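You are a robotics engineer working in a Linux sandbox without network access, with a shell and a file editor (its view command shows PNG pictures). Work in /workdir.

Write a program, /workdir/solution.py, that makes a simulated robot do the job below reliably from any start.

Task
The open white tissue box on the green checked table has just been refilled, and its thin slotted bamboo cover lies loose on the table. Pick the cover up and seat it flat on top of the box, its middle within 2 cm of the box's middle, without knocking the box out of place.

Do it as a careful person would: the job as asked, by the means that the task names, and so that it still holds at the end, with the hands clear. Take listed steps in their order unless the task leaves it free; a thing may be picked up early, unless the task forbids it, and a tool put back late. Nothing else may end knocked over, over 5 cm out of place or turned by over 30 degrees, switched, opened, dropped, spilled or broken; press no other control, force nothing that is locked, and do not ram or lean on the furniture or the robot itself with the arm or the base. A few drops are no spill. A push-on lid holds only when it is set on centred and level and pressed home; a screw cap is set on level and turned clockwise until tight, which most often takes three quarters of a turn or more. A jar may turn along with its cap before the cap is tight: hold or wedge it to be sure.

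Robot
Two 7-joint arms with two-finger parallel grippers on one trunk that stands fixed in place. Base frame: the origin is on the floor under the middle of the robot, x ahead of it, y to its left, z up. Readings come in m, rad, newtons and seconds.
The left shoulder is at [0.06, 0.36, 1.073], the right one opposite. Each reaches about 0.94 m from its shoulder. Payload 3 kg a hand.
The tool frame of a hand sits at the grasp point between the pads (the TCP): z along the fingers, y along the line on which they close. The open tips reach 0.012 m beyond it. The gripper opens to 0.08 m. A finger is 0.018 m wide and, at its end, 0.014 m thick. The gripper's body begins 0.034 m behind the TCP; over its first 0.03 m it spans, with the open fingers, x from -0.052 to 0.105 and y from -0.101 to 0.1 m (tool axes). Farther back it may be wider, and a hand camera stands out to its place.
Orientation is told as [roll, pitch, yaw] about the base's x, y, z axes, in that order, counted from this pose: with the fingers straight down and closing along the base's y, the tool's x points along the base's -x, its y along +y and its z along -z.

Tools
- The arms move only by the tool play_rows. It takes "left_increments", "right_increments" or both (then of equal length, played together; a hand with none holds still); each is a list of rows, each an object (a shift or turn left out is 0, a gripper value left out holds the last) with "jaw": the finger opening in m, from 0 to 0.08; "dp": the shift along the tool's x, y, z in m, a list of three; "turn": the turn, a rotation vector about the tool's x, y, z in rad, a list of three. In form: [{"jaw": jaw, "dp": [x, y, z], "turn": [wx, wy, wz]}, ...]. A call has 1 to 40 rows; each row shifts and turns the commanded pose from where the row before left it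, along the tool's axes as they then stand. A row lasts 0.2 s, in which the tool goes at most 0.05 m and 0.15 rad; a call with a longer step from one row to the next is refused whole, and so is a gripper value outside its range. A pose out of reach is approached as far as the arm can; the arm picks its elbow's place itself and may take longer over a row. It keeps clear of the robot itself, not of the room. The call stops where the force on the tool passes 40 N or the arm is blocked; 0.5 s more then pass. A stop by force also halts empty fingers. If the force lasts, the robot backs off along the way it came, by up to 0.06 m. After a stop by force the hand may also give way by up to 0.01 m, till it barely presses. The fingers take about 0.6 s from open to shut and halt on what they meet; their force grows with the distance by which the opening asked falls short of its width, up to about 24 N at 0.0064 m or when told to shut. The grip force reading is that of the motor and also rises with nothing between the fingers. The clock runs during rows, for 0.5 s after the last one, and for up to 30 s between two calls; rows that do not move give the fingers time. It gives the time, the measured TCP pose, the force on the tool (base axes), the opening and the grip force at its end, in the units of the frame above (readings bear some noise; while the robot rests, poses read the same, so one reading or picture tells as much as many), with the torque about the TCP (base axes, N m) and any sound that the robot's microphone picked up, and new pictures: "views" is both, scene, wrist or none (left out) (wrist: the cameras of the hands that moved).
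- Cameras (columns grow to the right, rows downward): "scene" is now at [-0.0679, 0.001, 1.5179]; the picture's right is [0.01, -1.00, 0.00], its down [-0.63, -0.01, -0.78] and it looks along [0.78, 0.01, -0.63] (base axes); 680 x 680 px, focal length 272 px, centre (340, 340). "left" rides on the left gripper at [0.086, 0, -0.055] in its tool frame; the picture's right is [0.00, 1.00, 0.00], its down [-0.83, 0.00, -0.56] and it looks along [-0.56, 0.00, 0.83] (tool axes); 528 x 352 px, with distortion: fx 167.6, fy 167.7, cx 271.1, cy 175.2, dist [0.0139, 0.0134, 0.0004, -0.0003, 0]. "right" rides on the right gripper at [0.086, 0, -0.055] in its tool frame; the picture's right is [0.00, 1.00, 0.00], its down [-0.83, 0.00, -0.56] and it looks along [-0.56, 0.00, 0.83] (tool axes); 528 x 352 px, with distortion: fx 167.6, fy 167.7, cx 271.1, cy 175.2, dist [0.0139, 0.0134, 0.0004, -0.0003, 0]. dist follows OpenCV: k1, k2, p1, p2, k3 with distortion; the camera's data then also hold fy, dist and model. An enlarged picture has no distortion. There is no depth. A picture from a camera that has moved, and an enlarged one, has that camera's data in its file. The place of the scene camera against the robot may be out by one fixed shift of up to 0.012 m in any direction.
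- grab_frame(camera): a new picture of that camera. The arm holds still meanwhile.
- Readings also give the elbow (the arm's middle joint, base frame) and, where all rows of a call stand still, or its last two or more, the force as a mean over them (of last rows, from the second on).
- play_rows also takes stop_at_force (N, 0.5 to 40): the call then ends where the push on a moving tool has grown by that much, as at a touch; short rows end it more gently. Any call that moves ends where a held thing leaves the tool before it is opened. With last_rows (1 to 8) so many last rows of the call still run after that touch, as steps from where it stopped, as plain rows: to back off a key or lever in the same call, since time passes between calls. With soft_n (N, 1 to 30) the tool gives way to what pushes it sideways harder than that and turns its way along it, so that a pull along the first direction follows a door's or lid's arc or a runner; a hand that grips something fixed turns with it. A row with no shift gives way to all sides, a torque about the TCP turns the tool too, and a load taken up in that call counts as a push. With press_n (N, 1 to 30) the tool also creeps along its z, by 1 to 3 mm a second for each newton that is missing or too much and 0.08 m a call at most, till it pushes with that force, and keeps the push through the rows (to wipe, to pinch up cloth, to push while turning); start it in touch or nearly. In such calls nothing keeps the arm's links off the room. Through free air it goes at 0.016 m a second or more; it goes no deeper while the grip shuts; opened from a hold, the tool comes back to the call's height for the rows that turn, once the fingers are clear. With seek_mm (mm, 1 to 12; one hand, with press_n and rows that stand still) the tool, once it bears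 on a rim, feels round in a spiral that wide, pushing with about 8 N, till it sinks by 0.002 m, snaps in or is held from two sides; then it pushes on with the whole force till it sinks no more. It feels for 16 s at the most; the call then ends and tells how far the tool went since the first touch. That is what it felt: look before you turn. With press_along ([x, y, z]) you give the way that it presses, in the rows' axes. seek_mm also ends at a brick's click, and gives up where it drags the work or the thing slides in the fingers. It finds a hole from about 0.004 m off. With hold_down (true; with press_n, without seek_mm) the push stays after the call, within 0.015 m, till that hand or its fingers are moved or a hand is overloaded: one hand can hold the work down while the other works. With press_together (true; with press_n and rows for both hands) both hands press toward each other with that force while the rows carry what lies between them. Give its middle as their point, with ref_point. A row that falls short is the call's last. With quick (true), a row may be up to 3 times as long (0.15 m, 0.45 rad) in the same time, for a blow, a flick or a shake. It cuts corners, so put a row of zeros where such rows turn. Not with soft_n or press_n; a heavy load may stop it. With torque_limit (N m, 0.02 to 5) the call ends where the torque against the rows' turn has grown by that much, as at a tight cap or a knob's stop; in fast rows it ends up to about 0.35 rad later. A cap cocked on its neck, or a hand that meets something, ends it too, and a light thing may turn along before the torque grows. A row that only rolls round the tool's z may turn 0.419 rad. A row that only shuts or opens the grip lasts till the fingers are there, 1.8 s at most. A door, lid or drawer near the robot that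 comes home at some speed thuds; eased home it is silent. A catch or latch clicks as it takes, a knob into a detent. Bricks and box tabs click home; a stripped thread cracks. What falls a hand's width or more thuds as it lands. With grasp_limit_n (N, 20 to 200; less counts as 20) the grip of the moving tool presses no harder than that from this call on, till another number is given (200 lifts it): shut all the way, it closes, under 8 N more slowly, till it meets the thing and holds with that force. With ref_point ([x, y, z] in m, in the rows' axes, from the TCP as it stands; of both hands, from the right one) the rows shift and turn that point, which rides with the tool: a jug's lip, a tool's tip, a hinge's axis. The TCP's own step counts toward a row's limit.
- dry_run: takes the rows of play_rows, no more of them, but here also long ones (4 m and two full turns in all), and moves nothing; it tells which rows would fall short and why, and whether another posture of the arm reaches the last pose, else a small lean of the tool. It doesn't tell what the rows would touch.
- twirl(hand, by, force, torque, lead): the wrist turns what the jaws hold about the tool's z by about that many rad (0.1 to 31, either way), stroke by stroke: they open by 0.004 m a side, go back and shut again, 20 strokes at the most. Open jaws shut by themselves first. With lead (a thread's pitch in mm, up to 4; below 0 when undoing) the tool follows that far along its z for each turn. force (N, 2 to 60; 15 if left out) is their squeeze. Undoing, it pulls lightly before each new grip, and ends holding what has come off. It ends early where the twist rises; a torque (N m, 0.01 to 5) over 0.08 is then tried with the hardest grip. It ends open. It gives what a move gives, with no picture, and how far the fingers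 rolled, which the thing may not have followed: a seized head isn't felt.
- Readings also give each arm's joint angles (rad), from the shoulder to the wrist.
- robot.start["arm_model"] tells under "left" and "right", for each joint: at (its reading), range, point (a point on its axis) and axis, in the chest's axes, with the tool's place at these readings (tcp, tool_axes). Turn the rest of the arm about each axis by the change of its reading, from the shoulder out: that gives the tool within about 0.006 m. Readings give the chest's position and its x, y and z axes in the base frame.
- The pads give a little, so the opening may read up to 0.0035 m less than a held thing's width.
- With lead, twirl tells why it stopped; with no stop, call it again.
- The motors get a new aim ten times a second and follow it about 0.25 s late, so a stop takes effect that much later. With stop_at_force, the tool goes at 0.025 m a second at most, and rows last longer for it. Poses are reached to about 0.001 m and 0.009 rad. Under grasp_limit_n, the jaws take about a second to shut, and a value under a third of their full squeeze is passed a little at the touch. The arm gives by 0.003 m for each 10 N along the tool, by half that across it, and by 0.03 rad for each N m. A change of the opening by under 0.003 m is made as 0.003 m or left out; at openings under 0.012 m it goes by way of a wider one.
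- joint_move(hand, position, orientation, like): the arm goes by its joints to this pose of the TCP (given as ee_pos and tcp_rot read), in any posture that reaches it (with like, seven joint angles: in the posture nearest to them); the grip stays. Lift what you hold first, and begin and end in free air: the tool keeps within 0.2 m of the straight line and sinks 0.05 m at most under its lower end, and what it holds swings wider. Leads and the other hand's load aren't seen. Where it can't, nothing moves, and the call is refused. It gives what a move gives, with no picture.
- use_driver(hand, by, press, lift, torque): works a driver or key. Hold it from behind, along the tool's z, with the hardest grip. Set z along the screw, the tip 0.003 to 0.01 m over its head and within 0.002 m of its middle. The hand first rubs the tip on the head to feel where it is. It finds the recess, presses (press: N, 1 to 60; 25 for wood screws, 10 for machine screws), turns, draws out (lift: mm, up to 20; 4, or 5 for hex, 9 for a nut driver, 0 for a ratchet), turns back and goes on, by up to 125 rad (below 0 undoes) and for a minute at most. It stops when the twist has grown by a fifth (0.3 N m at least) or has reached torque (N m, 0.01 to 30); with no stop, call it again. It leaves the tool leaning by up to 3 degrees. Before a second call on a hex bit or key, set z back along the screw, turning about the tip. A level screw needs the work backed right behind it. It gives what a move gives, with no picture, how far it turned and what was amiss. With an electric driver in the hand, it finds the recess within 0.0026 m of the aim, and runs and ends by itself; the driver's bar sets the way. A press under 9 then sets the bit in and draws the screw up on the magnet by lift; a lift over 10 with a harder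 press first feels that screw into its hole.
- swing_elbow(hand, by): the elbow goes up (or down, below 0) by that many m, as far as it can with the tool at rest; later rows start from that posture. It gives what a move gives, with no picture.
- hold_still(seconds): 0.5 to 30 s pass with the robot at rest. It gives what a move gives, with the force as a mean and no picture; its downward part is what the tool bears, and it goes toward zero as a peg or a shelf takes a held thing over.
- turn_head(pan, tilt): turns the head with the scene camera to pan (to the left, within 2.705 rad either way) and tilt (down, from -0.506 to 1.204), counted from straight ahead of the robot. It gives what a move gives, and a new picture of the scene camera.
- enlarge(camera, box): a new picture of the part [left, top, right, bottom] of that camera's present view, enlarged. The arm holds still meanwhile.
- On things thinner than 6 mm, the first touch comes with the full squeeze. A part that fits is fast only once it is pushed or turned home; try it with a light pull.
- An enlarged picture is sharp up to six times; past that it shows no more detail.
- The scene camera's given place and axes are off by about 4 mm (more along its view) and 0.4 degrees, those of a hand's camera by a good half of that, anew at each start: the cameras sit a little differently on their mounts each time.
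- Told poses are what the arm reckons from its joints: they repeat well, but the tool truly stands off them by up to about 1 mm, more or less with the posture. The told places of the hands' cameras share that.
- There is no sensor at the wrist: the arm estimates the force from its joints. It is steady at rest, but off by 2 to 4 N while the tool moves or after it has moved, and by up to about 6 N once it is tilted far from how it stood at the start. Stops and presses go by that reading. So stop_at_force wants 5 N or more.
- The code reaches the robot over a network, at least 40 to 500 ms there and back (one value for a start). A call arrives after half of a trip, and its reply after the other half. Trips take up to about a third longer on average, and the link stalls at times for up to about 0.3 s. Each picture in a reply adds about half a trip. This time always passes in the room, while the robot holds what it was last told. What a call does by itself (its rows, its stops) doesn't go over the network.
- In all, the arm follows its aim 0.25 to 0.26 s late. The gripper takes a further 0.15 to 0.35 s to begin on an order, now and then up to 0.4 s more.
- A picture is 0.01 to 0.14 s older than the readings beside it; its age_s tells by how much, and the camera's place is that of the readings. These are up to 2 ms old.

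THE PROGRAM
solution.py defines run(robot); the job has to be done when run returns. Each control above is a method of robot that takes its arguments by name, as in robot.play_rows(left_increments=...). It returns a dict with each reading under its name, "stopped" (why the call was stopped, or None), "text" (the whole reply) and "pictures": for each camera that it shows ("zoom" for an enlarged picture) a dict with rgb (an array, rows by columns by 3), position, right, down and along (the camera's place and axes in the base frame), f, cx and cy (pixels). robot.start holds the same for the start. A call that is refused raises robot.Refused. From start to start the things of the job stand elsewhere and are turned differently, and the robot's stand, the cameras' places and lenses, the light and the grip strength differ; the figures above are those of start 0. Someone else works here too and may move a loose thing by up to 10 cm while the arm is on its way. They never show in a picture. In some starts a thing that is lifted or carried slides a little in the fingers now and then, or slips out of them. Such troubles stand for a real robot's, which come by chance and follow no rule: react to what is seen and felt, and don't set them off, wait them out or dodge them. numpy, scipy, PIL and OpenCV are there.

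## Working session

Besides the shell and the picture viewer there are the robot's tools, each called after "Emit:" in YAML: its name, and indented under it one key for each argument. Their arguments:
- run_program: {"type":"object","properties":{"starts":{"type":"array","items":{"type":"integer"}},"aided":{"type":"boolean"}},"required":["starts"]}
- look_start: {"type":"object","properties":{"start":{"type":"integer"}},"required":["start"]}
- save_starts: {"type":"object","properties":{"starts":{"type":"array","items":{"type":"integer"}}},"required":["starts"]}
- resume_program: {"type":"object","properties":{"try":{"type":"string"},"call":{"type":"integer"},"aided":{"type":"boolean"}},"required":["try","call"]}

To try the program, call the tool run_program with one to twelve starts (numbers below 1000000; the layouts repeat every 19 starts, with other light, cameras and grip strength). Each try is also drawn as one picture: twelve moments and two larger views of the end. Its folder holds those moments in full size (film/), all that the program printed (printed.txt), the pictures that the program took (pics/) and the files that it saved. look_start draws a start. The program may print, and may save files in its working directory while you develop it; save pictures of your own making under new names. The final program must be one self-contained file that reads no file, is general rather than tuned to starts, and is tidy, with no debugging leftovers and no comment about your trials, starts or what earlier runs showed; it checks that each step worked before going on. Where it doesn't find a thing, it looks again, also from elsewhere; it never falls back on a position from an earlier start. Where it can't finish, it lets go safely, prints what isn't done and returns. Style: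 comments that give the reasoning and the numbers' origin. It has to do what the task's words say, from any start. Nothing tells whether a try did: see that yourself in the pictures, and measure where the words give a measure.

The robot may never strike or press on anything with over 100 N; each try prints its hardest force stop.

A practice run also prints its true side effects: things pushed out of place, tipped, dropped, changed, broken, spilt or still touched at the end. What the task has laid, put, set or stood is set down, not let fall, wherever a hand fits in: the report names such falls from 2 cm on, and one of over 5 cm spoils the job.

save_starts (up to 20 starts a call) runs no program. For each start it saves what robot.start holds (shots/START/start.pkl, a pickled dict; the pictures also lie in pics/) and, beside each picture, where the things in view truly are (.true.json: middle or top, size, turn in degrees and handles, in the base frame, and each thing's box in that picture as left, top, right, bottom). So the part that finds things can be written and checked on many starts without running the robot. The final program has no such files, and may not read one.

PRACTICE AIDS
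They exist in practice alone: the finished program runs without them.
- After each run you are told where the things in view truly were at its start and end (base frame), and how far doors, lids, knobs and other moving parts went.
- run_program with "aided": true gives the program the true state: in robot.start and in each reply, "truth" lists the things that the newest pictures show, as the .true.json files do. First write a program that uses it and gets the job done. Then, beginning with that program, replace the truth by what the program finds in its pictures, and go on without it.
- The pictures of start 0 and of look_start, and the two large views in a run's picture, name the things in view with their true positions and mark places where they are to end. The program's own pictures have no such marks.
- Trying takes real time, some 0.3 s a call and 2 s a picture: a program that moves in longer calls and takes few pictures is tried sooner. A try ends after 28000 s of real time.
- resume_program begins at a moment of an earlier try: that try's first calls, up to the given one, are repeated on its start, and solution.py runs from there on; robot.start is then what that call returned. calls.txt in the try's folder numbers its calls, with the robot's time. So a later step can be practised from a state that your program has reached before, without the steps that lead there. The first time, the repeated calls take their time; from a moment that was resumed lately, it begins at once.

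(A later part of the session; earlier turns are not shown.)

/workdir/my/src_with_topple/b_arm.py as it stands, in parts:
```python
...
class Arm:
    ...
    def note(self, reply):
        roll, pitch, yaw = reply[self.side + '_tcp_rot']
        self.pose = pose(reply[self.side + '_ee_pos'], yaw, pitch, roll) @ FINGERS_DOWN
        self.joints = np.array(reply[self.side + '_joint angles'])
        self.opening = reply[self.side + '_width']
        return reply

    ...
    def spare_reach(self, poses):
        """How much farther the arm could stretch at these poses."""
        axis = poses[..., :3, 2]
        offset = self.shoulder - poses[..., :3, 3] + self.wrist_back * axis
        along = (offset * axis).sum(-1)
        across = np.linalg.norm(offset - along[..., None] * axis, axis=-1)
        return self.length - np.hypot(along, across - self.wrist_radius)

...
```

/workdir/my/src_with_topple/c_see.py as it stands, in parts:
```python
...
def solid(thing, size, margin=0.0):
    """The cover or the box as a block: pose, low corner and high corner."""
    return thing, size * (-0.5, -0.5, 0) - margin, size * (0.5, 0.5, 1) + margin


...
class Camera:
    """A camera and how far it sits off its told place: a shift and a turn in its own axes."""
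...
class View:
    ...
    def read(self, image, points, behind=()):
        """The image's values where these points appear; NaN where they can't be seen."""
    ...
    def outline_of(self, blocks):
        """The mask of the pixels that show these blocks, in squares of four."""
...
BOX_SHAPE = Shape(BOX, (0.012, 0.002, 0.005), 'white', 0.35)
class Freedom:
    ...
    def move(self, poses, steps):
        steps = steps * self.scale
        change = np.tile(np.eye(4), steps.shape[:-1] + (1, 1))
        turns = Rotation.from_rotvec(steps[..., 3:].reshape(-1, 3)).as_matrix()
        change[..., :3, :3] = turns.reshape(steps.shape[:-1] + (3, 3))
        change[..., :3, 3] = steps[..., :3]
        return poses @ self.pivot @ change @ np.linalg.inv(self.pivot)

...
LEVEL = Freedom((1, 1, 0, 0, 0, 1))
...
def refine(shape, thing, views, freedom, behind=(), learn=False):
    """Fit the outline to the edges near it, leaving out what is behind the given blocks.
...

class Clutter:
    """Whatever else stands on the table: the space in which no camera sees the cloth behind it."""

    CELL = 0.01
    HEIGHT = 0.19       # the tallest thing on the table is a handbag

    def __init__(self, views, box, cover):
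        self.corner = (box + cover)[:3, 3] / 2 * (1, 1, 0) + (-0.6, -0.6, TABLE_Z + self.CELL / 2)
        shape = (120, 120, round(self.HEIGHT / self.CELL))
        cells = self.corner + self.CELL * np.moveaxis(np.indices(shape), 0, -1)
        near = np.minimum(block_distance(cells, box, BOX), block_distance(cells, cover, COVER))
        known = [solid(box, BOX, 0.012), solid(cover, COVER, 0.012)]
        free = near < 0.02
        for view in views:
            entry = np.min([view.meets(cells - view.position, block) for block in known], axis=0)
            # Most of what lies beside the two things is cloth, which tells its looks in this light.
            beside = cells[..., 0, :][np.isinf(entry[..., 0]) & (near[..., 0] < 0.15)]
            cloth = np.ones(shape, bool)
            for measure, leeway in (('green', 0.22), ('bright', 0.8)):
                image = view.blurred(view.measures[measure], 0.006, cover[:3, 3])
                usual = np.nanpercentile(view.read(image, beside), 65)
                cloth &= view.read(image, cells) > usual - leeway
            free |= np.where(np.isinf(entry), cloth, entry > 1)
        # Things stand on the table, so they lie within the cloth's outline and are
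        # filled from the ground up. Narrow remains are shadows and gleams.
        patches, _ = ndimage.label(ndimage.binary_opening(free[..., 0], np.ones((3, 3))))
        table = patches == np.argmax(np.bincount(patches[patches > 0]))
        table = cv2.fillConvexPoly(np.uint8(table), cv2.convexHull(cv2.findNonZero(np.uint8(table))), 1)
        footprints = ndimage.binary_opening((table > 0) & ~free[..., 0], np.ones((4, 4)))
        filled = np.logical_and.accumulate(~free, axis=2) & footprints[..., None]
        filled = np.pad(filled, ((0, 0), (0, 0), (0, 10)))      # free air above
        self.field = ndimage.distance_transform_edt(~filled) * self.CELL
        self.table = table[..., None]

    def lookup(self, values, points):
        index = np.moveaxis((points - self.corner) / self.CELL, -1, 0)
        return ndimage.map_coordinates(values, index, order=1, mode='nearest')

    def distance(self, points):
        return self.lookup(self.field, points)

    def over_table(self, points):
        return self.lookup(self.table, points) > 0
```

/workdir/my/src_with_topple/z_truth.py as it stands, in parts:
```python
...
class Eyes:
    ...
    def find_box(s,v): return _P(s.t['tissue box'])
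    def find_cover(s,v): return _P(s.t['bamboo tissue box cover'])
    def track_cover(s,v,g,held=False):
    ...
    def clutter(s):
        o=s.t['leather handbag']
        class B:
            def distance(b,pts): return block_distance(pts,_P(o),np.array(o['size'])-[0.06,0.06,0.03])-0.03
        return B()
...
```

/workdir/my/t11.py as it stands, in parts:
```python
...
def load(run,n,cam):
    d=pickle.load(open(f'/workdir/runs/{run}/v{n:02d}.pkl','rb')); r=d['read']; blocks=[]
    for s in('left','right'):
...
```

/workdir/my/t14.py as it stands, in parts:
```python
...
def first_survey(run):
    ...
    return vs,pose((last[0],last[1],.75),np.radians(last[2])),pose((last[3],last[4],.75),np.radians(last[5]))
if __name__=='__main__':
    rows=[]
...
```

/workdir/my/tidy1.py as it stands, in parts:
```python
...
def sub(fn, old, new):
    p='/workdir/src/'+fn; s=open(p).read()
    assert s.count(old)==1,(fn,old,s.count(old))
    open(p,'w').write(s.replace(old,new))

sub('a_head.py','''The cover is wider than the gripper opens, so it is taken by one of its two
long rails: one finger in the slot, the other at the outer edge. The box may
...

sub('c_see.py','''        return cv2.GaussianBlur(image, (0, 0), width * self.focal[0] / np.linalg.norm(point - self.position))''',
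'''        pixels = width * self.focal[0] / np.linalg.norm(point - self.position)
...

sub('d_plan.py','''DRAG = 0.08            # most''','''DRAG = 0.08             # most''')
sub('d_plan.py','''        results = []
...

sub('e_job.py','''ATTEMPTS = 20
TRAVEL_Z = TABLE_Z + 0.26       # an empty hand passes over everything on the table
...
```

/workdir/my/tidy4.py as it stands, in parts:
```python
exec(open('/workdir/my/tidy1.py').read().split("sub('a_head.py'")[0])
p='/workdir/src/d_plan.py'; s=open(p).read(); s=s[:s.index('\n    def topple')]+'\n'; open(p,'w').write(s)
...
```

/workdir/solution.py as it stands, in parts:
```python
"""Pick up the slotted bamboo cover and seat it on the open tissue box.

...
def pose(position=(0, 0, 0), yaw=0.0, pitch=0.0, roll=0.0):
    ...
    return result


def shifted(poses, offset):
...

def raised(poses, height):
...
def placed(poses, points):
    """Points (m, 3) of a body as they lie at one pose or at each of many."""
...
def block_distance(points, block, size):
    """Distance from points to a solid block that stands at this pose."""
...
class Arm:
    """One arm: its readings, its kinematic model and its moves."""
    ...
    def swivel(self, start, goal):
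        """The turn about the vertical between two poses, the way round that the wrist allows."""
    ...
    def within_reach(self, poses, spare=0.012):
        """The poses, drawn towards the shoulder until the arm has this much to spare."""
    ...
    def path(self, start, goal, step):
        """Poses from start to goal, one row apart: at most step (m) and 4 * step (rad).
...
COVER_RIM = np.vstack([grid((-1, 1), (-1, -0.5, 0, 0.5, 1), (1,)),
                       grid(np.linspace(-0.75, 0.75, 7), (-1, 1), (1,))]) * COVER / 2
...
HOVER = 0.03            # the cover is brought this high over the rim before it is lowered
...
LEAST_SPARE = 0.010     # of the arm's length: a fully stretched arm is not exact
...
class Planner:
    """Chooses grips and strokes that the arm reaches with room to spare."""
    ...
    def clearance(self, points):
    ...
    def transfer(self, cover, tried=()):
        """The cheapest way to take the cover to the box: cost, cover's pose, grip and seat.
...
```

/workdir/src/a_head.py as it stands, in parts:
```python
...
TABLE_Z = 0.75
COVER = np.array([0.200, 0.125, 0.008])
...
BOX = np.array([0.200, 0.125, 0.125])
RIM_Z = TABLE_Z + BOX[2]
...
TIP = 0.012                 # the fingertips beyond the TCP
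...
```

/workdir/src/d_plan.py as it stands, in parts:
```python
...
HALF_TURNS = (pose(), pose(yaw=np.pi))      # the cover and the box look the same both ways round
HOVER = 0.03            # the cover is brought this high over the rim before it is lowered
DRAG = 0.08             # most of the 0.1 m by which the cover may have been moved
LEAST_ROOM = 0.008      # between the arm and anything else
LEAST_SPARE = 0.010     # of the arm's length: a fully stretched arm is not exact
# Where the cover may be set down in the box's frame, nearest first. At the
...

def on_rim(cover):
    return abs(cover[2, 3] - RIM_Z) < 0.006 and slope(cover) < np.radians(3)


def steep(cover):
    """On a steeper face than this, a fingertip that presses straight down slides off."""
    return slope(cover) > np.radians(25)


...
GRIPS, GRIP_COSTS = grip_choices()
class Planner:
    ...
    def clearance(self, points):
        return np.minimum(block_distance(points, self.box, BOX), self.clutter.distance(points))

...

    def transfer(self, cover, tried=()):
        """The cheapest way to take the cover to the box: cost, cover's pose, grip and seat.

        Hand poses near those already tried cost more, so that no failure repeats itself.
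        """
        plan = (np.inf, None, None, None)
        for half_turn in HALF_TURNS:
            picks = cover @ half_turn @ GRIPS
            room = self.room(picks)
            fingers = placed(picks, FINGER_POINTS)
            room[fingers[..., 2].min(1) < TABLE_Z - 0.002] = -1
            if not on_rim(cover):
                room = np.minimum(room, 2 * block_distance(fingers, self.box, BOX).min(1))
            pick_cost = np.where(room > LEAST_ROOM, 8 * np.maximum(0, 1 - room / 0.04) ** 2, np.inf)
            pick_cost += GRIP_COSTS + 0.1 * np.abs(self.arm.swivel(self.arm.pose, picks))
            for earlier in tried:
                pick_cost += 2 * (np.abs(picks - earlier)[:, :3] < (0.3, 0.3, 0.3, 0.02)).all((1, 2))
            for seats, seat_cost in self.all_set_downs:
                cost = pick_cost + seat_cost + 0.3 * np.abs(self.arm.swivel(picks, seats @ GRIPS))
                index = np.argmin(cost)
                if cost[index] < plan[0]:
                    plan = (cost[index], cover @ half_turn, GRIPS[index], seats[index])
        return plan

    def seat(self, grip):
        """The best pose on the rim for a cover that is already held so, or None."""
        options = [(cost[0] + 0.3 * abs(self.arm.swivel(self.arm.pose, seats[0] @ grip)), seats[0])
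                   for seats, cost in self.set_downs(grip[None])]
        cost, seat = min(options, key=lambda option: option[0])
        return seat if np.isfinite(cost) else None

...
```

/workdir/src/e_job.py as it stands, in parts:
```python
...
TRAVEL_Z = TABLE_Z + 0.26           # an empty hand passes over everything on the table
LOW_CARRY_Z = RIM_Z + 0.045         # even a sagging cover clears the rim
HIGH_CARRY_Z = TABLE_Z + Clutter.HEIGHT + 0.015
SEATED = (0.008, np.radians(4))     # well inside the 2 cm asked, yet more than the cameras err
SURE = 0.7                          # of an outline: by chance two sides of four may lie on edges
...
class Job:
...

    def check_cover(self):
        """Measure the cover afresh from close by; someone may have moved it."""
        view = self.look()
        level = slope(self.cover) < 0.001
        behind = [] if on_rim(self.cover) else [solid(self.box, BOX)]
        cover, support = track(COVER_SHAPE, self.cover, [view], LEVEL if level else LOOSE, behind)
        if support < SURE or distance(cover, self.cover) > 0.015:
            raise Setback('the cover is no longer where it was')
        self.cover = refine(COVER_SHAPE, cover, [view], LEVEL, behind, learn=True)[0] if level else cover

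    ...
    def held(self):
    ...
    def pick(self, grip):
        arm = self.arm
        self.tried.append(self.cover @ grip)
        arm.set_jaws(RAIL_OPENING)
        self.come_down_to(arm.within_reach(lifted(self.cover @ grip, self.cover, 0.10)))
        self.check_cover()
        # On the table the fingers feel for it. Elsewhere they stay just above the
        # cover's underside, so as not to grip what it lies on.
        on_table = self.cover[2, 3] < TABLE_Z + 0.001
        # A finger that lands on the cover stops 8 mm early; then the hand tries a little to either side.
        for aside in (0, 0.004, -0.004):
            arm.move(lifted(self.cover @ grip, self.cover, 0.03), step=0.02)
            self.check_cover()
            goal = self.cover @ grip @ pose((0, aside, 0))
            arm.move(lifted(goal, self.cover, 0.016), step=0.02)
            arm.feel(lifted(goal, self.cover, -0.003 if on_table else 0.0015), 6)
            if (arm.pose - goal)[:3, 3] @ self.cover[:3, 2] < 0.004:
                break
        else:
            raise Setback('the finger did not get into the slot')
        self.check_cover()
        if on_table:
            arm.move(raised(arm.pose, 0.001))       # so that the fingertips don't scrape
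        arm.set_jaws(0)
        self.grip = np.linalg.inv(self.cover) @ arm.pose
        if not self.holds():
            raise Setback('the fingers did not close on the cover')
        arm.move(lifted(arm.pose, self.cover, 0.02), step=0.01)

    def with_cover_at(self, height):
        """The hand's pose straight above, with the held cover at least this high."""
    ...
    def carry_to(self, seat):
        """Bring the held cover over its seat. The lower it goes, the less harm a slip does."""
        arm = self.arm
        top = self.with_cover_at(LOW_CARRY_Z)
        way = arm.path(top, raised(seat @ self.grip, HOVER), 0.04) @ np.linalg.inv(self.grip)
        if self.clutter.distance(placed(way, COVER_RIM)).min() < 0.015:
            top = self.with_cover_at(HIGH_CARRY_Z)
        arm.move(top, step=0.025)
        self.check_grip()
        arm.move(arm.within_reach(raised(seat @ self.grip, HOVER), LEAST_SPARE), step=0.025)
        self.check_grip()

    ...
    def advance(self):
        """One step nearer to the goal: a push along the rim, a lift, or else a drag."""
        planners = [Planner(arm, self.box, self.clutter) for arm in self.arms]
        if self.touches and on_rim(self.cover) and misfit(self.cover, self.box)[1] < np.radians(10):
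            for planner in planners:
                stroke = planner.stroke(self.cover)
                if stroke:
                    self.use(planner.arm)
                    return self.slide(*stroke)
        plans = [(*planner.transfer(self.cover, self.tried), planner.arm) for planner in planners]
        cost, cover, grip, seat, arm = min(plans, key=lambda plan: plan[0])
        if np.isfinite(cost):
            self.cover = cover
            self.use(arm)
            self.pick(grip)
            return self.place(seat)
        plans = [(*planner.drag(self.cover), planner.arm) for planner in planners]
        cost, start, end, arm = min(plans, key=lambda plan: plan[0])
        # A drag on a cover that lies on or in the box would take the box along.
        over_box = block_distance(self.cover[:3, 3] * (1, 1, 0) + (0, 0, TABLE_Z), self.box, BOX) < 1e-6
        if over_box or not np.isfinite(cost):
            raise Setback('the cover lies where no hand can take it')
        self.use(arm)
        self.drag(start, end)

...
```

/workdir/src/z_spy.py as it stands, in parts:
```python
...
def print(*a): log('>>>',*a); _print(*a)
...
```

View /workdir/my/table.png

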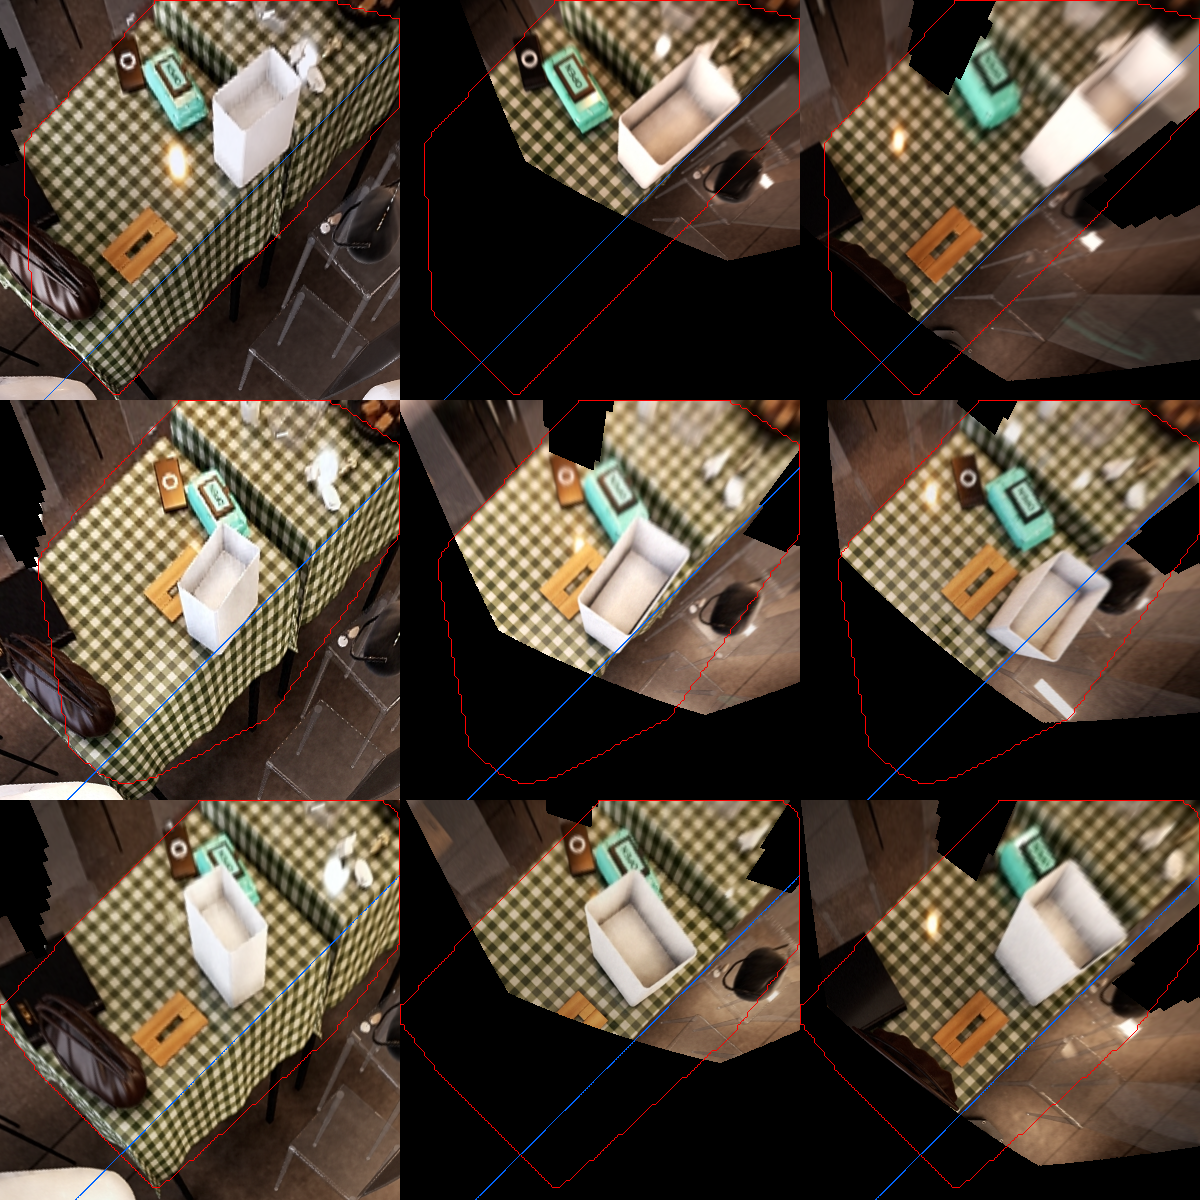

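```bash
cd /workdir && cat > my/t15.py <<'EOF'
import sys,pickle,time,types; sys.path.insert(0,'my'); sys.path.insert(0,'/workdir'); sys.dont_write_bytecode=True
from solution import *
import glob,json
def truth(i):
    t={}
    for f in glob.glob(f'/workdir/shots/{i}/**/*.true.json',recursive=True):
        d=json.load(open(f)); d=d if isinstance(d,list) else d.get('things',d)
        for o in d: t[o['name']]=o
    return t
def P(o): return pose([*o['centre'][:2],.75],np.radians(o['yaw']))
class Bag:
    def __init__(s,o): s.p=P(o); s.size=np.array(o['size'])
    def distance(s,pts): return block_distance(pts,s.p,s.size-[0.06,0.06,0.03])-0.03
    def inside(s,pts): return np.maximum((pts[...,0]+pts[...,1]-0.74)/2**.5,0)
    def over_table(s,pts): return s.inside(pts)>0
def edge(p): return (p[...,0]+p[...,1]-0.74)/2**.5
def cases(i,n):
    st=pickle.load(open(f'/workdir/shots/{i}/start.pkl','rb')); t=truth(i); box=P(t['tissue box']); c0=P(t['bamboo tissue box cover']); bag=Bag(t['leather handbag'])
    arms=[Arm(types.SimpleNamespace(start=st),s) for s in('left','right')]; pls=[Planner(a,box,bag) for a in arms]
    rng=np.random.default_rng(i); covers=[c0]
    while len(covers)<n:
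        a=rng.uniform(0,7); c=shifted(c0@pose(yaw=rng.uniform(-.5,.5) if len(covers)%2 else rng.uniform(-1.6,1.6)),rng.uniform(.04,.1)*np.array([np.cos(a),np.sin(a),0])+(len(covers)%2==0)*0.4*(box-c0)[:3,3])
        rim=placed(c,COVER_RIM)
        if pls[0].clearance(rim).min()>0.003 and edge(c[:3,3])>0.04: covers.append(c)
    return pls,covers
if __name__=='__main__':
  for i in range(int(sys.argv[1]),19,2):
    pls,covers=cases(i,7); out=[]
    for c in covers:
        cost,cv,g,seat,arm=min([(*p.transfer(c),p.arm) for p in pls],key=lambda p:p[0])
        if cv is None: out.append('   none    '); continue
        top=arm.within_reach(raised(cv@g,0.17)); goal=arm.within_reach(raised(seat@g,HOVER),LEAST_SPARE)
        way=arm.path(top,goal,0.025)@np.linalg.inv(g)
        out.append(f"{arm.side[0]}{np.degrees(arm.swivel(top,goal)):4.0f} {edge(way[:,:3,3]).min()*100:4.1f}/{min(edge(cv[:3,3]),edge(seat[:3,3]))*100:4.1f}")
    print(f'{i:2d}',' | '.join(out),flush=True)
EOF
(python3 my/t15.py 0 > my/o0.txt & python3 my/t15.py 1 > my/o1.txt; wait); sort -n my/o0.txt my/o1.txt
```

```text
 0 l-185  8.1/ 8.1 | l   8  4.4/ 4.4 | l 108 11.0/11.0 | l 165  6.8/11.0 | l -18  8.4/ 8.4 | l  11 11.0/11.0 | l 114 10.7/11.0
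 1 l -95 12.1/12.1 | l -84 12.1/12.1 | l  39 12.1/12.1 | l-108 12.1/12.1 | l -33 12.1/12.1 | l  79 12.1/12.1 | l  59 12.1/12.1
 2 l-184  7.8/ 7.8 | l-190  7.8/ 7.8 | l  78  7.8/ 7.8 | r  -8  3.9/ 3.9 | r -35  4.9/ 4.9 | r -31  4.3/ 4.3 | l  53  7.5/ 7.5
 3 l   0  9.3/ 9.3 | l  15  9.3/ 9.3 | l  74  4.7/ 4.7 | l-161  5.5/ 5.5 | l  20  9.3/ 9.3 | l 175  6.4/ 7.4 | l  75  9.2/ 9.2
 4 l   9  7.5/ 7.5 | l   8  7.5/ 7.5 | l -11  7.5/ 7.5 |    none     | l -11  7.5/ 7.5 | l  -0  7.5/ 7.5 | l  60  7.5/ 7.5
 5 l  -8  6.6/ 6.6 | l  18  6.6/ 6.6 | l  75  6.6/ 6.6 | l -17  6.6/ 6.6 | l -95  5.6/ 6.6 | l -30  6.6/ 6.6 | l  25  6.6/ 6.6
 6 l -94 13.0/13.0 | l -85  8.9/ 8.9 | l-183 12.2/12.2 | l -84  9.3/ 9.3 | l -12 13.0/13.0 | l  59 13.0/13.0 | l -36 13.0/13.0
 7 l   9  6.8/ 6.8 | l  20  6.8/ 6.8 | l   6  6.8/ 6.8 | l   2  6.8/ 6.8 | l  52  6.8/ 6.8 | l  29  6.8/ 6.8 | l  -1  6.8/ 6.8
 8 l   0  6.0/ 6.0 | l -28  6.0/ 6.0 | l  56  6.0/ 6.0 | l  14  6.0/ 6.0 | l  74  6.0/ 6.0 | l -13  6.0/ 6.0 | l  80  6.0/ 6.0
 9 l   2  7.7/ 7.7 | l  14  7.7/ 7.7 | l 138  7.7/ 7.7 | l -26  7.7/ 7.7 | l -17  7.7/ 7.7 | l  19  7.7/ 7.7 | l  97  7.7/ 7.7
10 l  23  8.9/ 8.9 | l  40  8.9/ 8.9 | l  21  8.9/ 8.9 | l   3  8.9/ 8.9 | l  69  8.9/ 8.9 | l  37  8.9/ 8.9 | l  31  8.9/ 8.9
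11 l   0  6.3/ 6.3 | l   0  6.3/ 6.3 |    none     |    none     | l -10  6.3/ 6.3 | l  -5  6.3/ 6.3 |    none    
12 l  96  7.3/ 7.3 | l-110 10.2/10.2 | l -27 14.5/14.5 | l  71 14.7/14.7 | l -17 15.0/15.0 | l  70 11.1/11.1 | l -33 13.9/13.9
13 l -12 11.8/11.8 | l -32 12.7/12.7 | l  66 12.7/12.7 | l   0 12.7/12.7 | l -15  9.9/ 9.9 | l -12 12.7/12.7 | l -21 12.7/12.7
14 l  50  9.4/ 9.4 | l  58  9.4/ 9.4 | l   5  9.4/ 9.4 | l  36  9.4/ 9.4 | l-273  2.9/ 7.9 | l  47  9.4/ 9.4 | l   4  9.4/ 9.4
15 l  -9  8.6/ 8.6 | l -27  4.9/ 4.9 | l  -3  8.3/ 8.3 | l  15  8.6/ 8.6 | l  78  6.9/ 7.9 | l -13  8.6/ 8.6 | l -89  8.6/ 8.6
16 l -99 16.1/16.1 | l -95 11.5/11.5 | l  59 15.8/15.9 | l-119 15.9/15.9 | l  46 15.9/15.9 | l-108 16.4/16.4 | l -58 12.3/12.3
17 l  10  5.2/ 5.2 | l  24  9.1/ 9.1 | l  36  9.1/ 9.1 | l -18  4.6/ 4.6 | l  70  7.9/ 7.9 | l-146  9.0/ 9.0 | l  19  9.1/ 9.1
18 l-180  5.4/ 5.4 | r -12  5.4/ 5.4 | l 110  5.4/ 5.4 | l  10  5.4/ 5.4 | l  19  5.4/ 5.4 | l  16  5.4/ 5.4 | l  48  5.4/ 5.4
```

```bash
cd /workdir && cat > my/t16.py <<'EOF'
exec(open('/workdir/my/t15.py').read().split("if __name__")[0])
np.set_printoptions(precision=1,suppress=True,linewidth=220)
pls,_=cases(2,1)
def straight(arm,top,goal,g):
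    w=arm.path(top,goal,0.025); parts=np.linspace(0,1,len(w)); mid=np.linalg.inv(g)[:3,3]
    a,b=placed(np.array([top,goal]),mid[None])[:,0]
    w[:,:3,3]=a+np.outer(parts,b-a)-w[:,:3,:3]@mid
    return arm.within_reach(w,0.01)
for x,y,yaw in((0.763,0.122,-165),(0.807,0.138,-161),(0.791,0.128,-168),(0.645,0.256,-45)):
    c=pose((x,y,.75),np.radians(yaw))
    for p in pls:
      tried=[]
      for k in range(3):
        cost,cv,g,seat=p.transfer(c,tried*3); arm=p.arm
        if cv is None: break
        tried.append(cv@g)
        top=arm.within_reach(raised(cv@g,0.17)); goal=arm.within_reach(raised(seat@g,HOVER),LEAST_SPARE)
        way=arm.path(top,goal,0.025)@np.linalg.inv(g); w2=straight(arm,top,goal,g)@np.linalg.inv(g)
        print(x,y,arm.side,f'cost {cost:.1f} swivel {np.degrees(arm.swivel(top,goal)):.0f} lean {np.degrees(np.arcsin(-g[2,0])):.0f}','tip',(g[:3,3]+TIP*g[:3,2])[:2]*100,'ends',edge(way[[0,-1],:3,3])*100,'now',(edge(way[:,:3,3]).min()*100).round(1),'straight',(edge(w2[:,:3,3]).min()*100).round(1))
EOF
python3 my/t16.py
```

```text
0.763 0.122 left cost 14.2 swivel -64 lean 20 tip [-3.  -3.8] ends [10.3  7.8] now 7.8 straight 7.8
0.763 0.122 left cost 16.6 swivel -64 lean -30 tip [ 7.5 -0.2] ends [10.3  7.8] now 7.8 straight 7.8
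0.763 0.122 left cost 17.6 swivel -244 lean -30 tip [ 7.5 -0.2] ends [10.3  7.8] now 7.8 straight 4.3
0.763 0.122 right cost 10.8 swivel -64 lean 20 tip [-7.5  0.1] ends [10.3  4.9] now 4.9 straight 4.9
0.763 0.122 right cost 11.3 swivel -64 lean -30 tip [2.  3.8] ends [10.3  3.9] now 3.9 straight 3.9
0.763 0.122 right cost 16.8 swivel -64 lean 20 tip [-7.5  0.1] ends [10.3  4.9] now 4.9 straight 4.9
0.807 0.138 left cost 18.3 swivel -68 lean 20 tip [-3.  -3.8] ends [14.5  7.8] now 7.8 straight 7.8
0.807 0.138 left cost 24.3 swivel -68 lean 20 tip [-3.  -3.8] ends [14.5  7.8] now 7.8 straight 7.8
0.807 0.138 left cost 30.3 swivel -68 lean 20 tip [-3.  -3.8] ends [14.5  7.8] now 7.8 straight 7.8
0.807 0.138 right cost 13.8 swivel -68 lean -30 tip [3.  3.8] ends [14.5  3.9] now 3.9 straight 3.9
0.807 0.138 right cost 19.8 swivel -68 lean -30 tip [3.  3.8] ends [14.5  3.9] now 3.9 straight 3.9
0.807 0.138 right cost 25.8 swivel -68 lean -30 tip [3.  3.8] ends [14.5  3.9] now 3.9 straight 3.9
0.791 0.128 left cost 15.8 swivel -61 lean 20 tip [-3.  -3.8] ends [12.7  7.8] now 7.8 straight 7.8
0.791 0.128 left cost 16.6 swivel -61 lean -30 tip [ 7.5 -0.2] ends [12.7  7.8] now 7.8 straight 7.8
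0.791 0.128 left cost 21.8 swivel -61 lean 20 tip [-3.  -3.8] ends [12.7  7.8] now 7.8 straight 7.8
0.791 0.128 right cost 10.8 swivel -61 lean 20 tip [-7.5  0.1] ends [12.7  4.9] now 4.9 straight 4.9
0.791 0.128 right cost 12.0 swivel -61 lean -30 tip [3.  3.8] ends [12.7  3.9] now 3.9 straight 3.9
0.791 0.128 right cost 16.8 swivel -61 lean 20 tip [-7.5  0.1] ends [12.7  4.9] now 4.9 straight 4.9
0.645 0.256 left cost 17.2 swivel -184 lean -30 tip [ 7.5 -0.2] ends [11.4  7.8] now 7.8 straight 7.8
0.645 0.256 left cost 23.2 swivel -184 lean -30 tip [ 7.5 -0.2] ends [11.4  7.8] now 7.8 straight 7.8
0.645 0.256 left cost 29.2 swivel -184 lean -30 tip [ 7.5 -0.2] ends [11.4  7.8] now 7.8 straight 7.8
```

Emit:
save_starts:
  starts: [21]

```text
shots/21: start.pkl, pics/000_scene.true.json, pics/000_right.true.json, pics/000_left.true.json
```

```bash
cd /workdir && cat > my/t17.py <<'EOF'
exec(open('/workdir/my/t16.py').read().split("for x,y,yaw")[0].replace('cases(2,1)','cases(21,1)'))
arm=pls[1].arm; arm.note(pickle.load(open('runs/031_start21/v50.pkl','rb'))['read']); print(arm.joints,arm.limits[6])
g=np.linalg.inv(pose((0.761,0.121,0.921),np.radians(-165)))@arm.pose
for yaw in(-49,131):
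    seat=pose((0.924,-0.079,.875),np.radians(yaw)); goal=raised(seat@g,HOVER); print(yaw,'spare',arm.spare_reach(goal),'swivel',np.degrees(arm.swivel(arm.pose,goal)))
    goal=arm.within_reach(goal,LEAST_SPARE)
    print(edge((arm.path(arm.pose,goal,0.025)@np.linalg.inv(g))[:,:3,3])*100); print(edge((straight(arm,arm.pose,goal,g)@np.linalg.inv(g))[:,:3,3])*100)
EOF
python3 my/t17.py
```

```text
[0.3 0.8 0.3 1.3 0.3 0.9 1.6] [-3.6  2.1]
-49 spare -0.24071545784876924 swivel 115.99999999999999
[ 10.    9.5   8.9   8.2   7.5   6.7   5.8   4.8   3.8   2.2   0.5  -1.1  -2.7  -4.2  -5.7  -7.2  -8.5  -9.8 -11.  -12.1 -13.2 -14.2]
[ 10.    8.9   7.7   6.6   5.4   4.3   3.1   2.    0.8  -0.3  -1.5  -2.6  -4.   -5.5  -7.   -8.3  -9.6 -10.7 -11.7 -12.7 -13.5 -14.2]
131 spare 0.01575319657777552 swivel 295.99999999999994
[10.  10.4 10.8 11.  10.9  9.7  8.5  7.2  5.9  4.6  3.3  1.9  0.6 -0.6 -1.8 -3.  -4.1 -5.1 -6.  -6.8 -7.5 -8.1 -8.6 -9.  -9.2 -9.4 -9.4 -9.3 -9.  -8.7 -8.3 -7.7 -7.1 -6.5 -5.7 -4.9 -4.1 -3.2 -2.3 -1.4 -0.5 -0.   0.4
  0.9  1.5  2.1  2.8  3.5  4.2  5.   5.8  6.6  7.4]
[ 10.   10.    9.9   9.9   9.8   8.5   7.    5.4   3.9   2.4   0.8  -0.6  -2.   -3.3  -4.6  -5.7  -6.7  -7.7  -8.5  -9.2  -9.8 -10.2 -10.6 -10.8 -10.9 -10.9 -10.8 -10.5 -10.2  -9.8  -9.2  -8.6  -7.9  -7.1  -6.3  -5.4
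  -4.5  -3.5  -2.5  -1.5  -0.5   0.5   1.5   2.4   3.3   4.2   4.9   5.7   6.3   6.9   7.3   7.5   7.4]
```

```bash
cd /workdir && cat > my/tidy5.py <<'EOF'
exec(open('/workdir/my/tidy1.py').read().split("sub('a_head.py'")[0])
sub('c_see.py','''class Clutter:
    """Whatever else stands on the table: the space in which no camera sees the cloth behind it."""
''','''def hull(mask):
    """The convex outline of the mask's largest patch, filled."""
    patches, _ = ndimage.label(ndimage.binary_opening(mask, np.ones((3, 3))))
    patch = np.uint8(patches == np.argmax(np.bincount(patches[patches > 0])))
    return cv2.fillConvexPoly(patch, cv2.convexHull(cv2.findNonZero(patch)), 1) > 0


class Table:
    """The table's edge and the other things on it: the space in which no camera sees cloth behind."""
''')
sub('c_see.py','''        free = near < 0.02
''','''        free, top = near < 0.02, block_distance(cells[..., 0, :], box, BOX) < self.CELL / 2
''')
sub('c_see.py','''            free |= np.where(np.isinf(entry), cloth, entry > 1)
''','''            free |= np.where(np.isinf(entry), cloth, entry > 1)
            if view.camera.name != 'scene':     # that one sees the hanging cloth as more of the top
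                top |= (cloth & np.isinf(entry))[..., 0]
''')
sub('c_see.py','''        patches, _ = ndimage.label(ndimage.binary_opening(free[..., 0], np.ones((3, 3))))
        table = patches == np.argmax(np.bincount(patches[patches > 0]))
        table = cv2.fillConvexPoly(np.uint8(table), cv2.convexHull(cv2.findNonZero(np.uint8(table))), 1)
        footprints = ndimage.binary_opening((table > 0) & ~free[..., 0], np.ones((4, 4)))
''','''        footprints = ndimage.binary_opening(hull(free[..., 0]) & ~free[..., 0], np.ones((4, 4)))
''')
sub('c_see.py','''        self.field = ndimage.distance_transform_edt(~filled) * self.CELL
        self.table = table[..., None]
''','''        self.gaps = ndimage.distance_transform_edt(~filled)
        top = hull(top)[..., None]
        self.depths = ndimage.distance_transform_edt(top) - ndimage.distance_transform_edt(~top)
''')
sub('c_see.py','''    def lookup(self, values, points):
        index = np.moveaxis((points - self.corner) / self.CELL, -1, 0)
        return ndimage.map_coordinates(values, index, order=1, mode='nearest')

    def distance(self, points):
        return self.lookup(self.field, points)

    def over_table(self, points):
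        return self.lookup(self.table, points) > 0
''','''    def lookup(self, lengths, points):
        index = np.moveaxis((points - self.corner) / self.CELL, -1, 0)
        return ndimage.map_coordinates(lengths, index, order=1, mode='nearest') * self.CELL

    def clearance(self, points):
        """The distance of points from the other things."""
        return self.lookup(self.gaps, points)

    def margin(self, points):
        """How far points lie inside the table's edge; below 0 outside."""
        return self.lookup(self.depths, points)
''')
import re
for fn in('d_plan.py','e_job.py'):
    p='/workdir/src/'+fn; s=open(p).read()
    s=s.replace('clutter.distance','table.clearance').replace('Clutter','Table').replace('clutter','table'); open(p,'w').write(s)

sub('d_plan.py','''LEAST_SPARE = 0.010 ''','''EDGE_MARGIN = 0.06      # with its middle half its width inside the edge, a cover that falls stays up
LEAST_SPARE = 0.010 ''')
sub('d_plan.py','''    def transfer(self, cover, tried=()):
''','''    def way(self, start, seat, grip):
        """The cover's poses from the top of its lift out of the start to over its seat."""
        top = raised(start, max(0, LOW_CARRY_Z - start[2, 3]))
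        ends = self.arm.within_reach(np.array([top, raised(seat, HOVER)]) @ grip, LEAST_SPARE)
        return self.arm.path(*ends, 0.04) @ np.linalg.inv(grip)

    def transfer(self, cover, tried=()):
''')
sub('d_plan.py','''        Hand poses near those already tried cost more, so that no failure repeats itself.
        """
        plan = (np.inf, None, None, None)
''','''        Hand poses near those already tried cost more, so that no failure repeats itself.
        So does a way near the table's edge, where a slip would end on the floor.
        """
        options = []
''')
sub('d_plan.py','''                index = np.argmin(cost)
                if cost[index] < plan[0]:
                    plan = (cost[index], cover @ half_turn, GRIPS[index], seats[index])
        return plan
''','''                options += [(cost[i], cover @ half_turn, GRIPS[i], seats[i]) for i in np.argsort(cost)[:20]]
        plan = (np.inf, None, None, None)
        for cost, start, grip, seat in sorted(options, key=cost_of):
            if cost < plan[0]:
                margin = self.table.margin(self.way(start, seat, grip)[:, :3, 3]).min()
                plan = min(plan, (cost + 20 * max(0, 1 - margin / EDGE_MARGIN), start, grip, seat), key=cost_of)
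        return plan
''')
sub('d_plan.py','''def on_rim(cover):''','''def cost_of(plan):
    return plan[0]


def on_rim(cover):''')
sub('d_plan.py','key=lambda option: option[0]','key=cost_of')
p='/workdir/src/e_job.py'; s=open(p).read(); s=s.replace('key=lambda plan: plan[0]','key=cost_of'); open(p,'w').write(s)
sub('d_plan.py','''            if self.clearance(swept).min() < least or not self.table.over_table(swept).all():
''','''            before, after = self.table.margin(cover[:3, 3] + np.outer((0, 1), way))
            if self.clearance(swept).min() < least or after < min(before, EDGE_MARGIN):
''')
sub('e_job.py','''LOW_CARRY_Z = RIM_Z + 0.045         # even a sagging cover clears the rim
HIGH_CARRY_Z = TABLE_Z + Table.HEIGHT + 0.015
''','')
sub('d_plan.py','''HOVER = 0.03 ''','''LOW_CARRY_Z = RIM_Z + 0.045     # even a sagging cover clears the rim
HIGH_CARRY_Z = TABLE_Z + Table.HEIGHT + 0.015
HOVER = 0.03 ''')
sub('e_job.py','''        top = self.with_cover_at(LOW_CARRY_Z)
        way = arm.path(top, raised(seat @ self.grip, HOVER), 0.04) @ np.linalg.inv(self.grip)
        if self.table.clearance(placed(way, COVER_RIM)).min() < 0.015:
            top = self.with_cover_at(HIGH_CARRY_Z)
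        arm.move(top, step=0.025)
''','''        way = Planner(arm, self.box, self.table).way(self.held(), seat, self.grip)
        clear = self.table.clearance(placed(way, COVER_RIM)).min() > 0.015
        arm.move(self.with_cover_at(LOW_CARRY_Z if clear else HIGH_CARRY_Z), step=0.025)
''')
sub('e_job.py','''    def check_cover(self):''','''    def check_cover(self, sure=SURE):''')
sub('e_job.py','''        if support < SURE or distance(cover, self.cover) > 0.015:''','''        if support < sure or distance(cover, self.cover) > 0.015:''')
sub('e_job.py','''        self.check_cover()
        if on_table:''','''        self.check_cover(sure=0.5)      # the view is flat now, and the finger in the slot vouches too
        if on_table:''')
EOF
python3 my/tidy5.py && ./build.sh && awk 'length > 105 {print FILENAME": "FNR": "length}' src/[a-e]_*.py
cat > my/t18.py <<'EOF'
exec(open('/workdir/my/t14.py').read().split("if __name__")[0])
import glob
np.set_printoptions(precision=1,suppress=True,linewidth=220,sign=' ')
def T(m): return pose([float(x) for x in m.groups()[:3]],np.radians(float(m[4])))
for f in sorted(glob.glob('/workdir/runs/02[0-36]_*/log.txt')+glob.glob('/workdir/runs/031_*/log.txt'))[int(sys.argv[1])::2]:
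    run=f.split('/')[-2]; vs,box,cover=first_survey(run); tb=Table(vs,box,cover)
    pts=cover[:3,3]+np.outer(np.linspace(0,1,5),(box-cover)[:3,3]); n=np.array([1,1,0])/2**.5
    pts=pts-np.outer(pts@n-0.74/2**.5-0.03,n)
    sup=[]; scene=False
    for line in open(f):
        if 'BELIEF' in line: break
        if 'survey scene' in line: scene=True
        m=re.match(r'\s+find_things box \[(\S+) (\S+) (\S+)\] yaw (\S+)',line)
        if m and scene: bs=T(m); scene=False
        m=re.match(r'\s+track \[(\S+) (\S+) (\S+)\] yaw (\S+)',line)
        if m: held=T(m)
        m=re.match(r'\s+v(\d+) call.* check_box',line)
        if m:
            v=load(run,int(m[1]),Camera('scene')); v.blind|=v.outline_of([solid(held,COVER,0.012)])
            sup.append(round(float(refine(BOX_SHAPE,bs,[v],LEVEL)[1]),2))
    print(run,'margin read 3 cm inside the edge',tb.margin(pts)*100,'at cover %.0f'%(tb.margin(cover[None,:3,3])[0]*100),'true %.0f'%(100*(cover[:3,3]@n-0.74/2**.5)),'box support',sup,flush=True)
EOF
(python3 my/t18.py 0 > my/o0.txt & python3 my/t18.py 1 > my/o1.txt; wait); sort my/o0.txt my/o1.txt
```

```text
src/d_plan.py: 136: 108
src/d_plan.py: 141: 112
020_start38 margin read 3 cm inside the edge [-5.1 -0.5  4.3  7.   9.7] at cover -1 true 8 box support [0.96]
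020_start39 margin read 3 cm inside the edge [ 3.  3.  3.  3.  3.] at cover 16 true 18 box support [0.82]
020_start40 margin read 3 cm inside the edge [ 2.9  2.9  3.6  3.6  4.3] at cover 11 true 11 box support [0.9]
020_start41 margin read 3 cm inside the edge [ 4.8  6.   7.3  8.3  9.5] at cover 14 true 13 box support [0.91]
020_start42 margin read 3 cm inside the edge [ 4.3  4.3  4.3  4.3  4.3] at cover 25 true 23 box support [0.89]
020_start43 margin read 3 cm inside the edge [ 3.4  4.1  4.1  4.1  4.1] at cover 17 true 17 box support [0.96]
020_start44 margin read 3 cm inside the edge [ 3.2  3.8  4.5  4.5  5.2] at cover 15 true 15 box support [1.0]
020_start45 margin read 3 cm inside the edge [ 4.   4.   3.9  3.7  3.6] at cover 23 true 22 box support [0.93]
020_start46 margin read 3 cm inside the edge [-13.4 -11.4  -9.9  -8.1  -6.3] at cover -1 true 16 box support [0.96]
020_start47 margin read 3 cm inside the edge [ 3.  3.  3.  3.  3.] at cover 21 true 22 box support [1.0]
020_start48 margin read 3 cm inside the edge [ 4.6  4.6  4.6  4.6  4.6] at cover 23 true 28 box support [0.91]
020_start49 margin read 3 cm inside the edge [ 3.7  3.7  3.7  3.7  3.7] at cover 22 true 26 box support [0.95]
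021_start50 margin read 3 cm inside the edge [ 4.6  5.3  6.   6.7  7.2] at cover 9 true 7 box support [1.0]
021_start51 margin read 3 cm inside the edge [-3.   2.7  7.4 12.6 17.2] at cover 4 true 12 box support [1.0]
021_start52 margin read 3 cm inside the edge [ 3.6  4.1  4.7  5.3  6. ] at cover 22 true 23 box support [1.0]
021_start53 margin read 3 cm inside the edge [-3.   3.   7.9 12.8 11.6] at cover 2 true 9 box support [1.0]
021_start54 margin read 3 cm inside the edge [ 4.   4.1  4.8  4.8  5.5] at cover 16 true 16 box support [1.0]
021_start55 margin read 3 cm inside the edge [  5.7   7.1   8.1   9.2  10.2] at cover 8 true 5 box support [0.89]
021_start56 margin read 3 cm inside the edge [ 3.1  3.8  3.8  3.9  4.5] at cover 12 true 12 box support [1.0]
021_start59 margin read 3 cm inside the edge [ 3.5  3.8  4.5  5.2  5.9] at cover 11 true 11 box support [0.95]
021_start61 margin read 3 cm inside the edge [ 4.3  4.3  4.3  4.3  4.3] at cover 24 true 23 box support [0.89]
021_start64 margin read 3 cm inside the edge [-28.7 -28.3 -27.9 -27.5 -27.1] at cover -22 true 23 box support [0.99]
021_start68 margin read 3 cm inside the edge [ 3.2  3.2  3.2  3.2  3.2] at cover 22 true 26 box support [0.86]
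021_start78 margin read 3 cm inside the edge [-5.7  1.   3.6  3.9  4.5] at cover 1 true 11 box support [0.92]
022_start0 margin read 3 cm inside the edge [-4.9 -0.3  3.3  3.3  4. ] at cover -1 true 8 box support [0.87]
022_start1 margin read 3 cm inside the edge [ 2.8  3.5  3.5  3.5  3.5] at cover 16 true 18 box support [0.86]
022_start12 margin read 3 cm inside the edge [ 3.5  4.1  4.1  4.5  4.9] at cover 7 true 7 box support [0.96]
022_start14 margin read 3 cm inside the edge [ 3.7  4.4  5.2  5.8  6.5] at cover 21 true 22 box support [0.98]
022_start3 margin read 3 cm inside the edge [ 2.7  3.4  3.4  3.4  3.4] at cover 12 true 13 box support [0.91]
022_start8 margin read 3 cm inside the edge [ 20.8  27.   33.1  39.3  45.5] at cover 23 true 16 box support [0.9]
023_start11 margin read 3 cm inside the edge [ 3.8  3.8  3.8  3.8  3.8] at cover 23 true 25 box support []
023_start16 margin read 3 cm inside the edge [ 3.4  4.   4.7  4.7  5.4] at cover 16 true 16 box support [1.0]
023_start17 margin read 3 cm inside the edge [ 5.6  6.7  7.7  8.8  9.8] at cover 8 true 5 box support [1.0]
023_start2 margin read 3 cm inside the edge [ 3.2  3.2  3.9  3.9  4.6] at cover 11 true 11 box support [0.94]
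023_start4 margin read 3 cm inside the edge [ 4.3  4.3  4.3  4.4  4.4] at cover 24 true 23 box support []
023_start5 margin read 3 cm inside the edge [-11.5 -10.   -8.5  -7.1  -5.6] at cover 2 true 16 box support [1.0]
023_start7 margin read 3 cm inside the edge [ 4.5  4.5  4.5  4.5  4.5] at cover 24 true 23 box support [0.97]
023_start9 margin read 3 cm inside the edge [ 3.  3.  3.  3.  3.] at cover 21 true 22 box support [1.0]
026_start10 margin read 3 cm inside the edge [ 4.3  4.3  4.3  4.3  4.3] at cover 23 true 28 box support [0.89]
026_start13 margin read 3 cm inside the edge [ -7.4  -4.6  -2.   -5.6 -11. ] at cover 1 true 12 box support [1.0]
026_start15 margin read 3 cm inside the edge [ 17.1  23.9  30.8  37.7  44.6] at cover 16 true 9 box support [1.0]
026_start18 margin read 3 cm inside the edge [ 3.5  3.9  4.4  4.6  5.2] at cover 12 true 11 box support [1.0]
026_start20 margin read 3 cm inside the edge [ 2.8  3.5  3.5  4.2  4.2] at cover 16 true 18 box support [0.94]
026_start23 margin read 3 cm inside the edge [-1.7 -1.7 -1.6 -1.5 -1.5] at cover 17 true 23 box support [0.95]
026_start26 margin read 3 cm inside the edge [ 5.4  5.3  5.2  5.1  4.9] at cover 24 true 22 box support [0.94]
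026_start30 margin read 3 cm inside the edge [ 4.3  4.2  4.2  4.2  4.3] at cover 23 true 25 box support []
026_start31 margin read 3 cm inside the edge [ 3.   3.   3.3  3.7  3.7] at cover 7 true 8 box support [0.95]
026_start6 margin read 3 cm inside the edge [ 3.8  4.5  5.2  5.3  6. ] at cover 16 true 15 box support [1.0, 1.0, 1.0]
031_start19 margin read 3 cm inside the edge [-4.7  0.   3.6  3.6  2.9] at cover -1 true 8 box support []
031_start21 margin read 3 cm inside the edge [ 3.4  3.4  4.1  4.1  4.8] at cover 12 true 12 box support []
031_start24 margin read 3 cm inside the edge [ 3.3  4.   4.   4.   4. ] at cover 17 true 17 box support []
031_start26 margin read 3 cm inside the edge [ 5.4  5.3  5.2  5.1  4.9] at cover 24 true 22 box support []
031_start31 margin read 3 cm inside the edge [ 3.   3.4  3.7  3.7  3.7] at cover 7 true 8 box support []
031_start35 margin read 3 cm inside the edge [ 2.4  2.4  2.4  2.4  2.4] at cover 15 true 16 box support []
```

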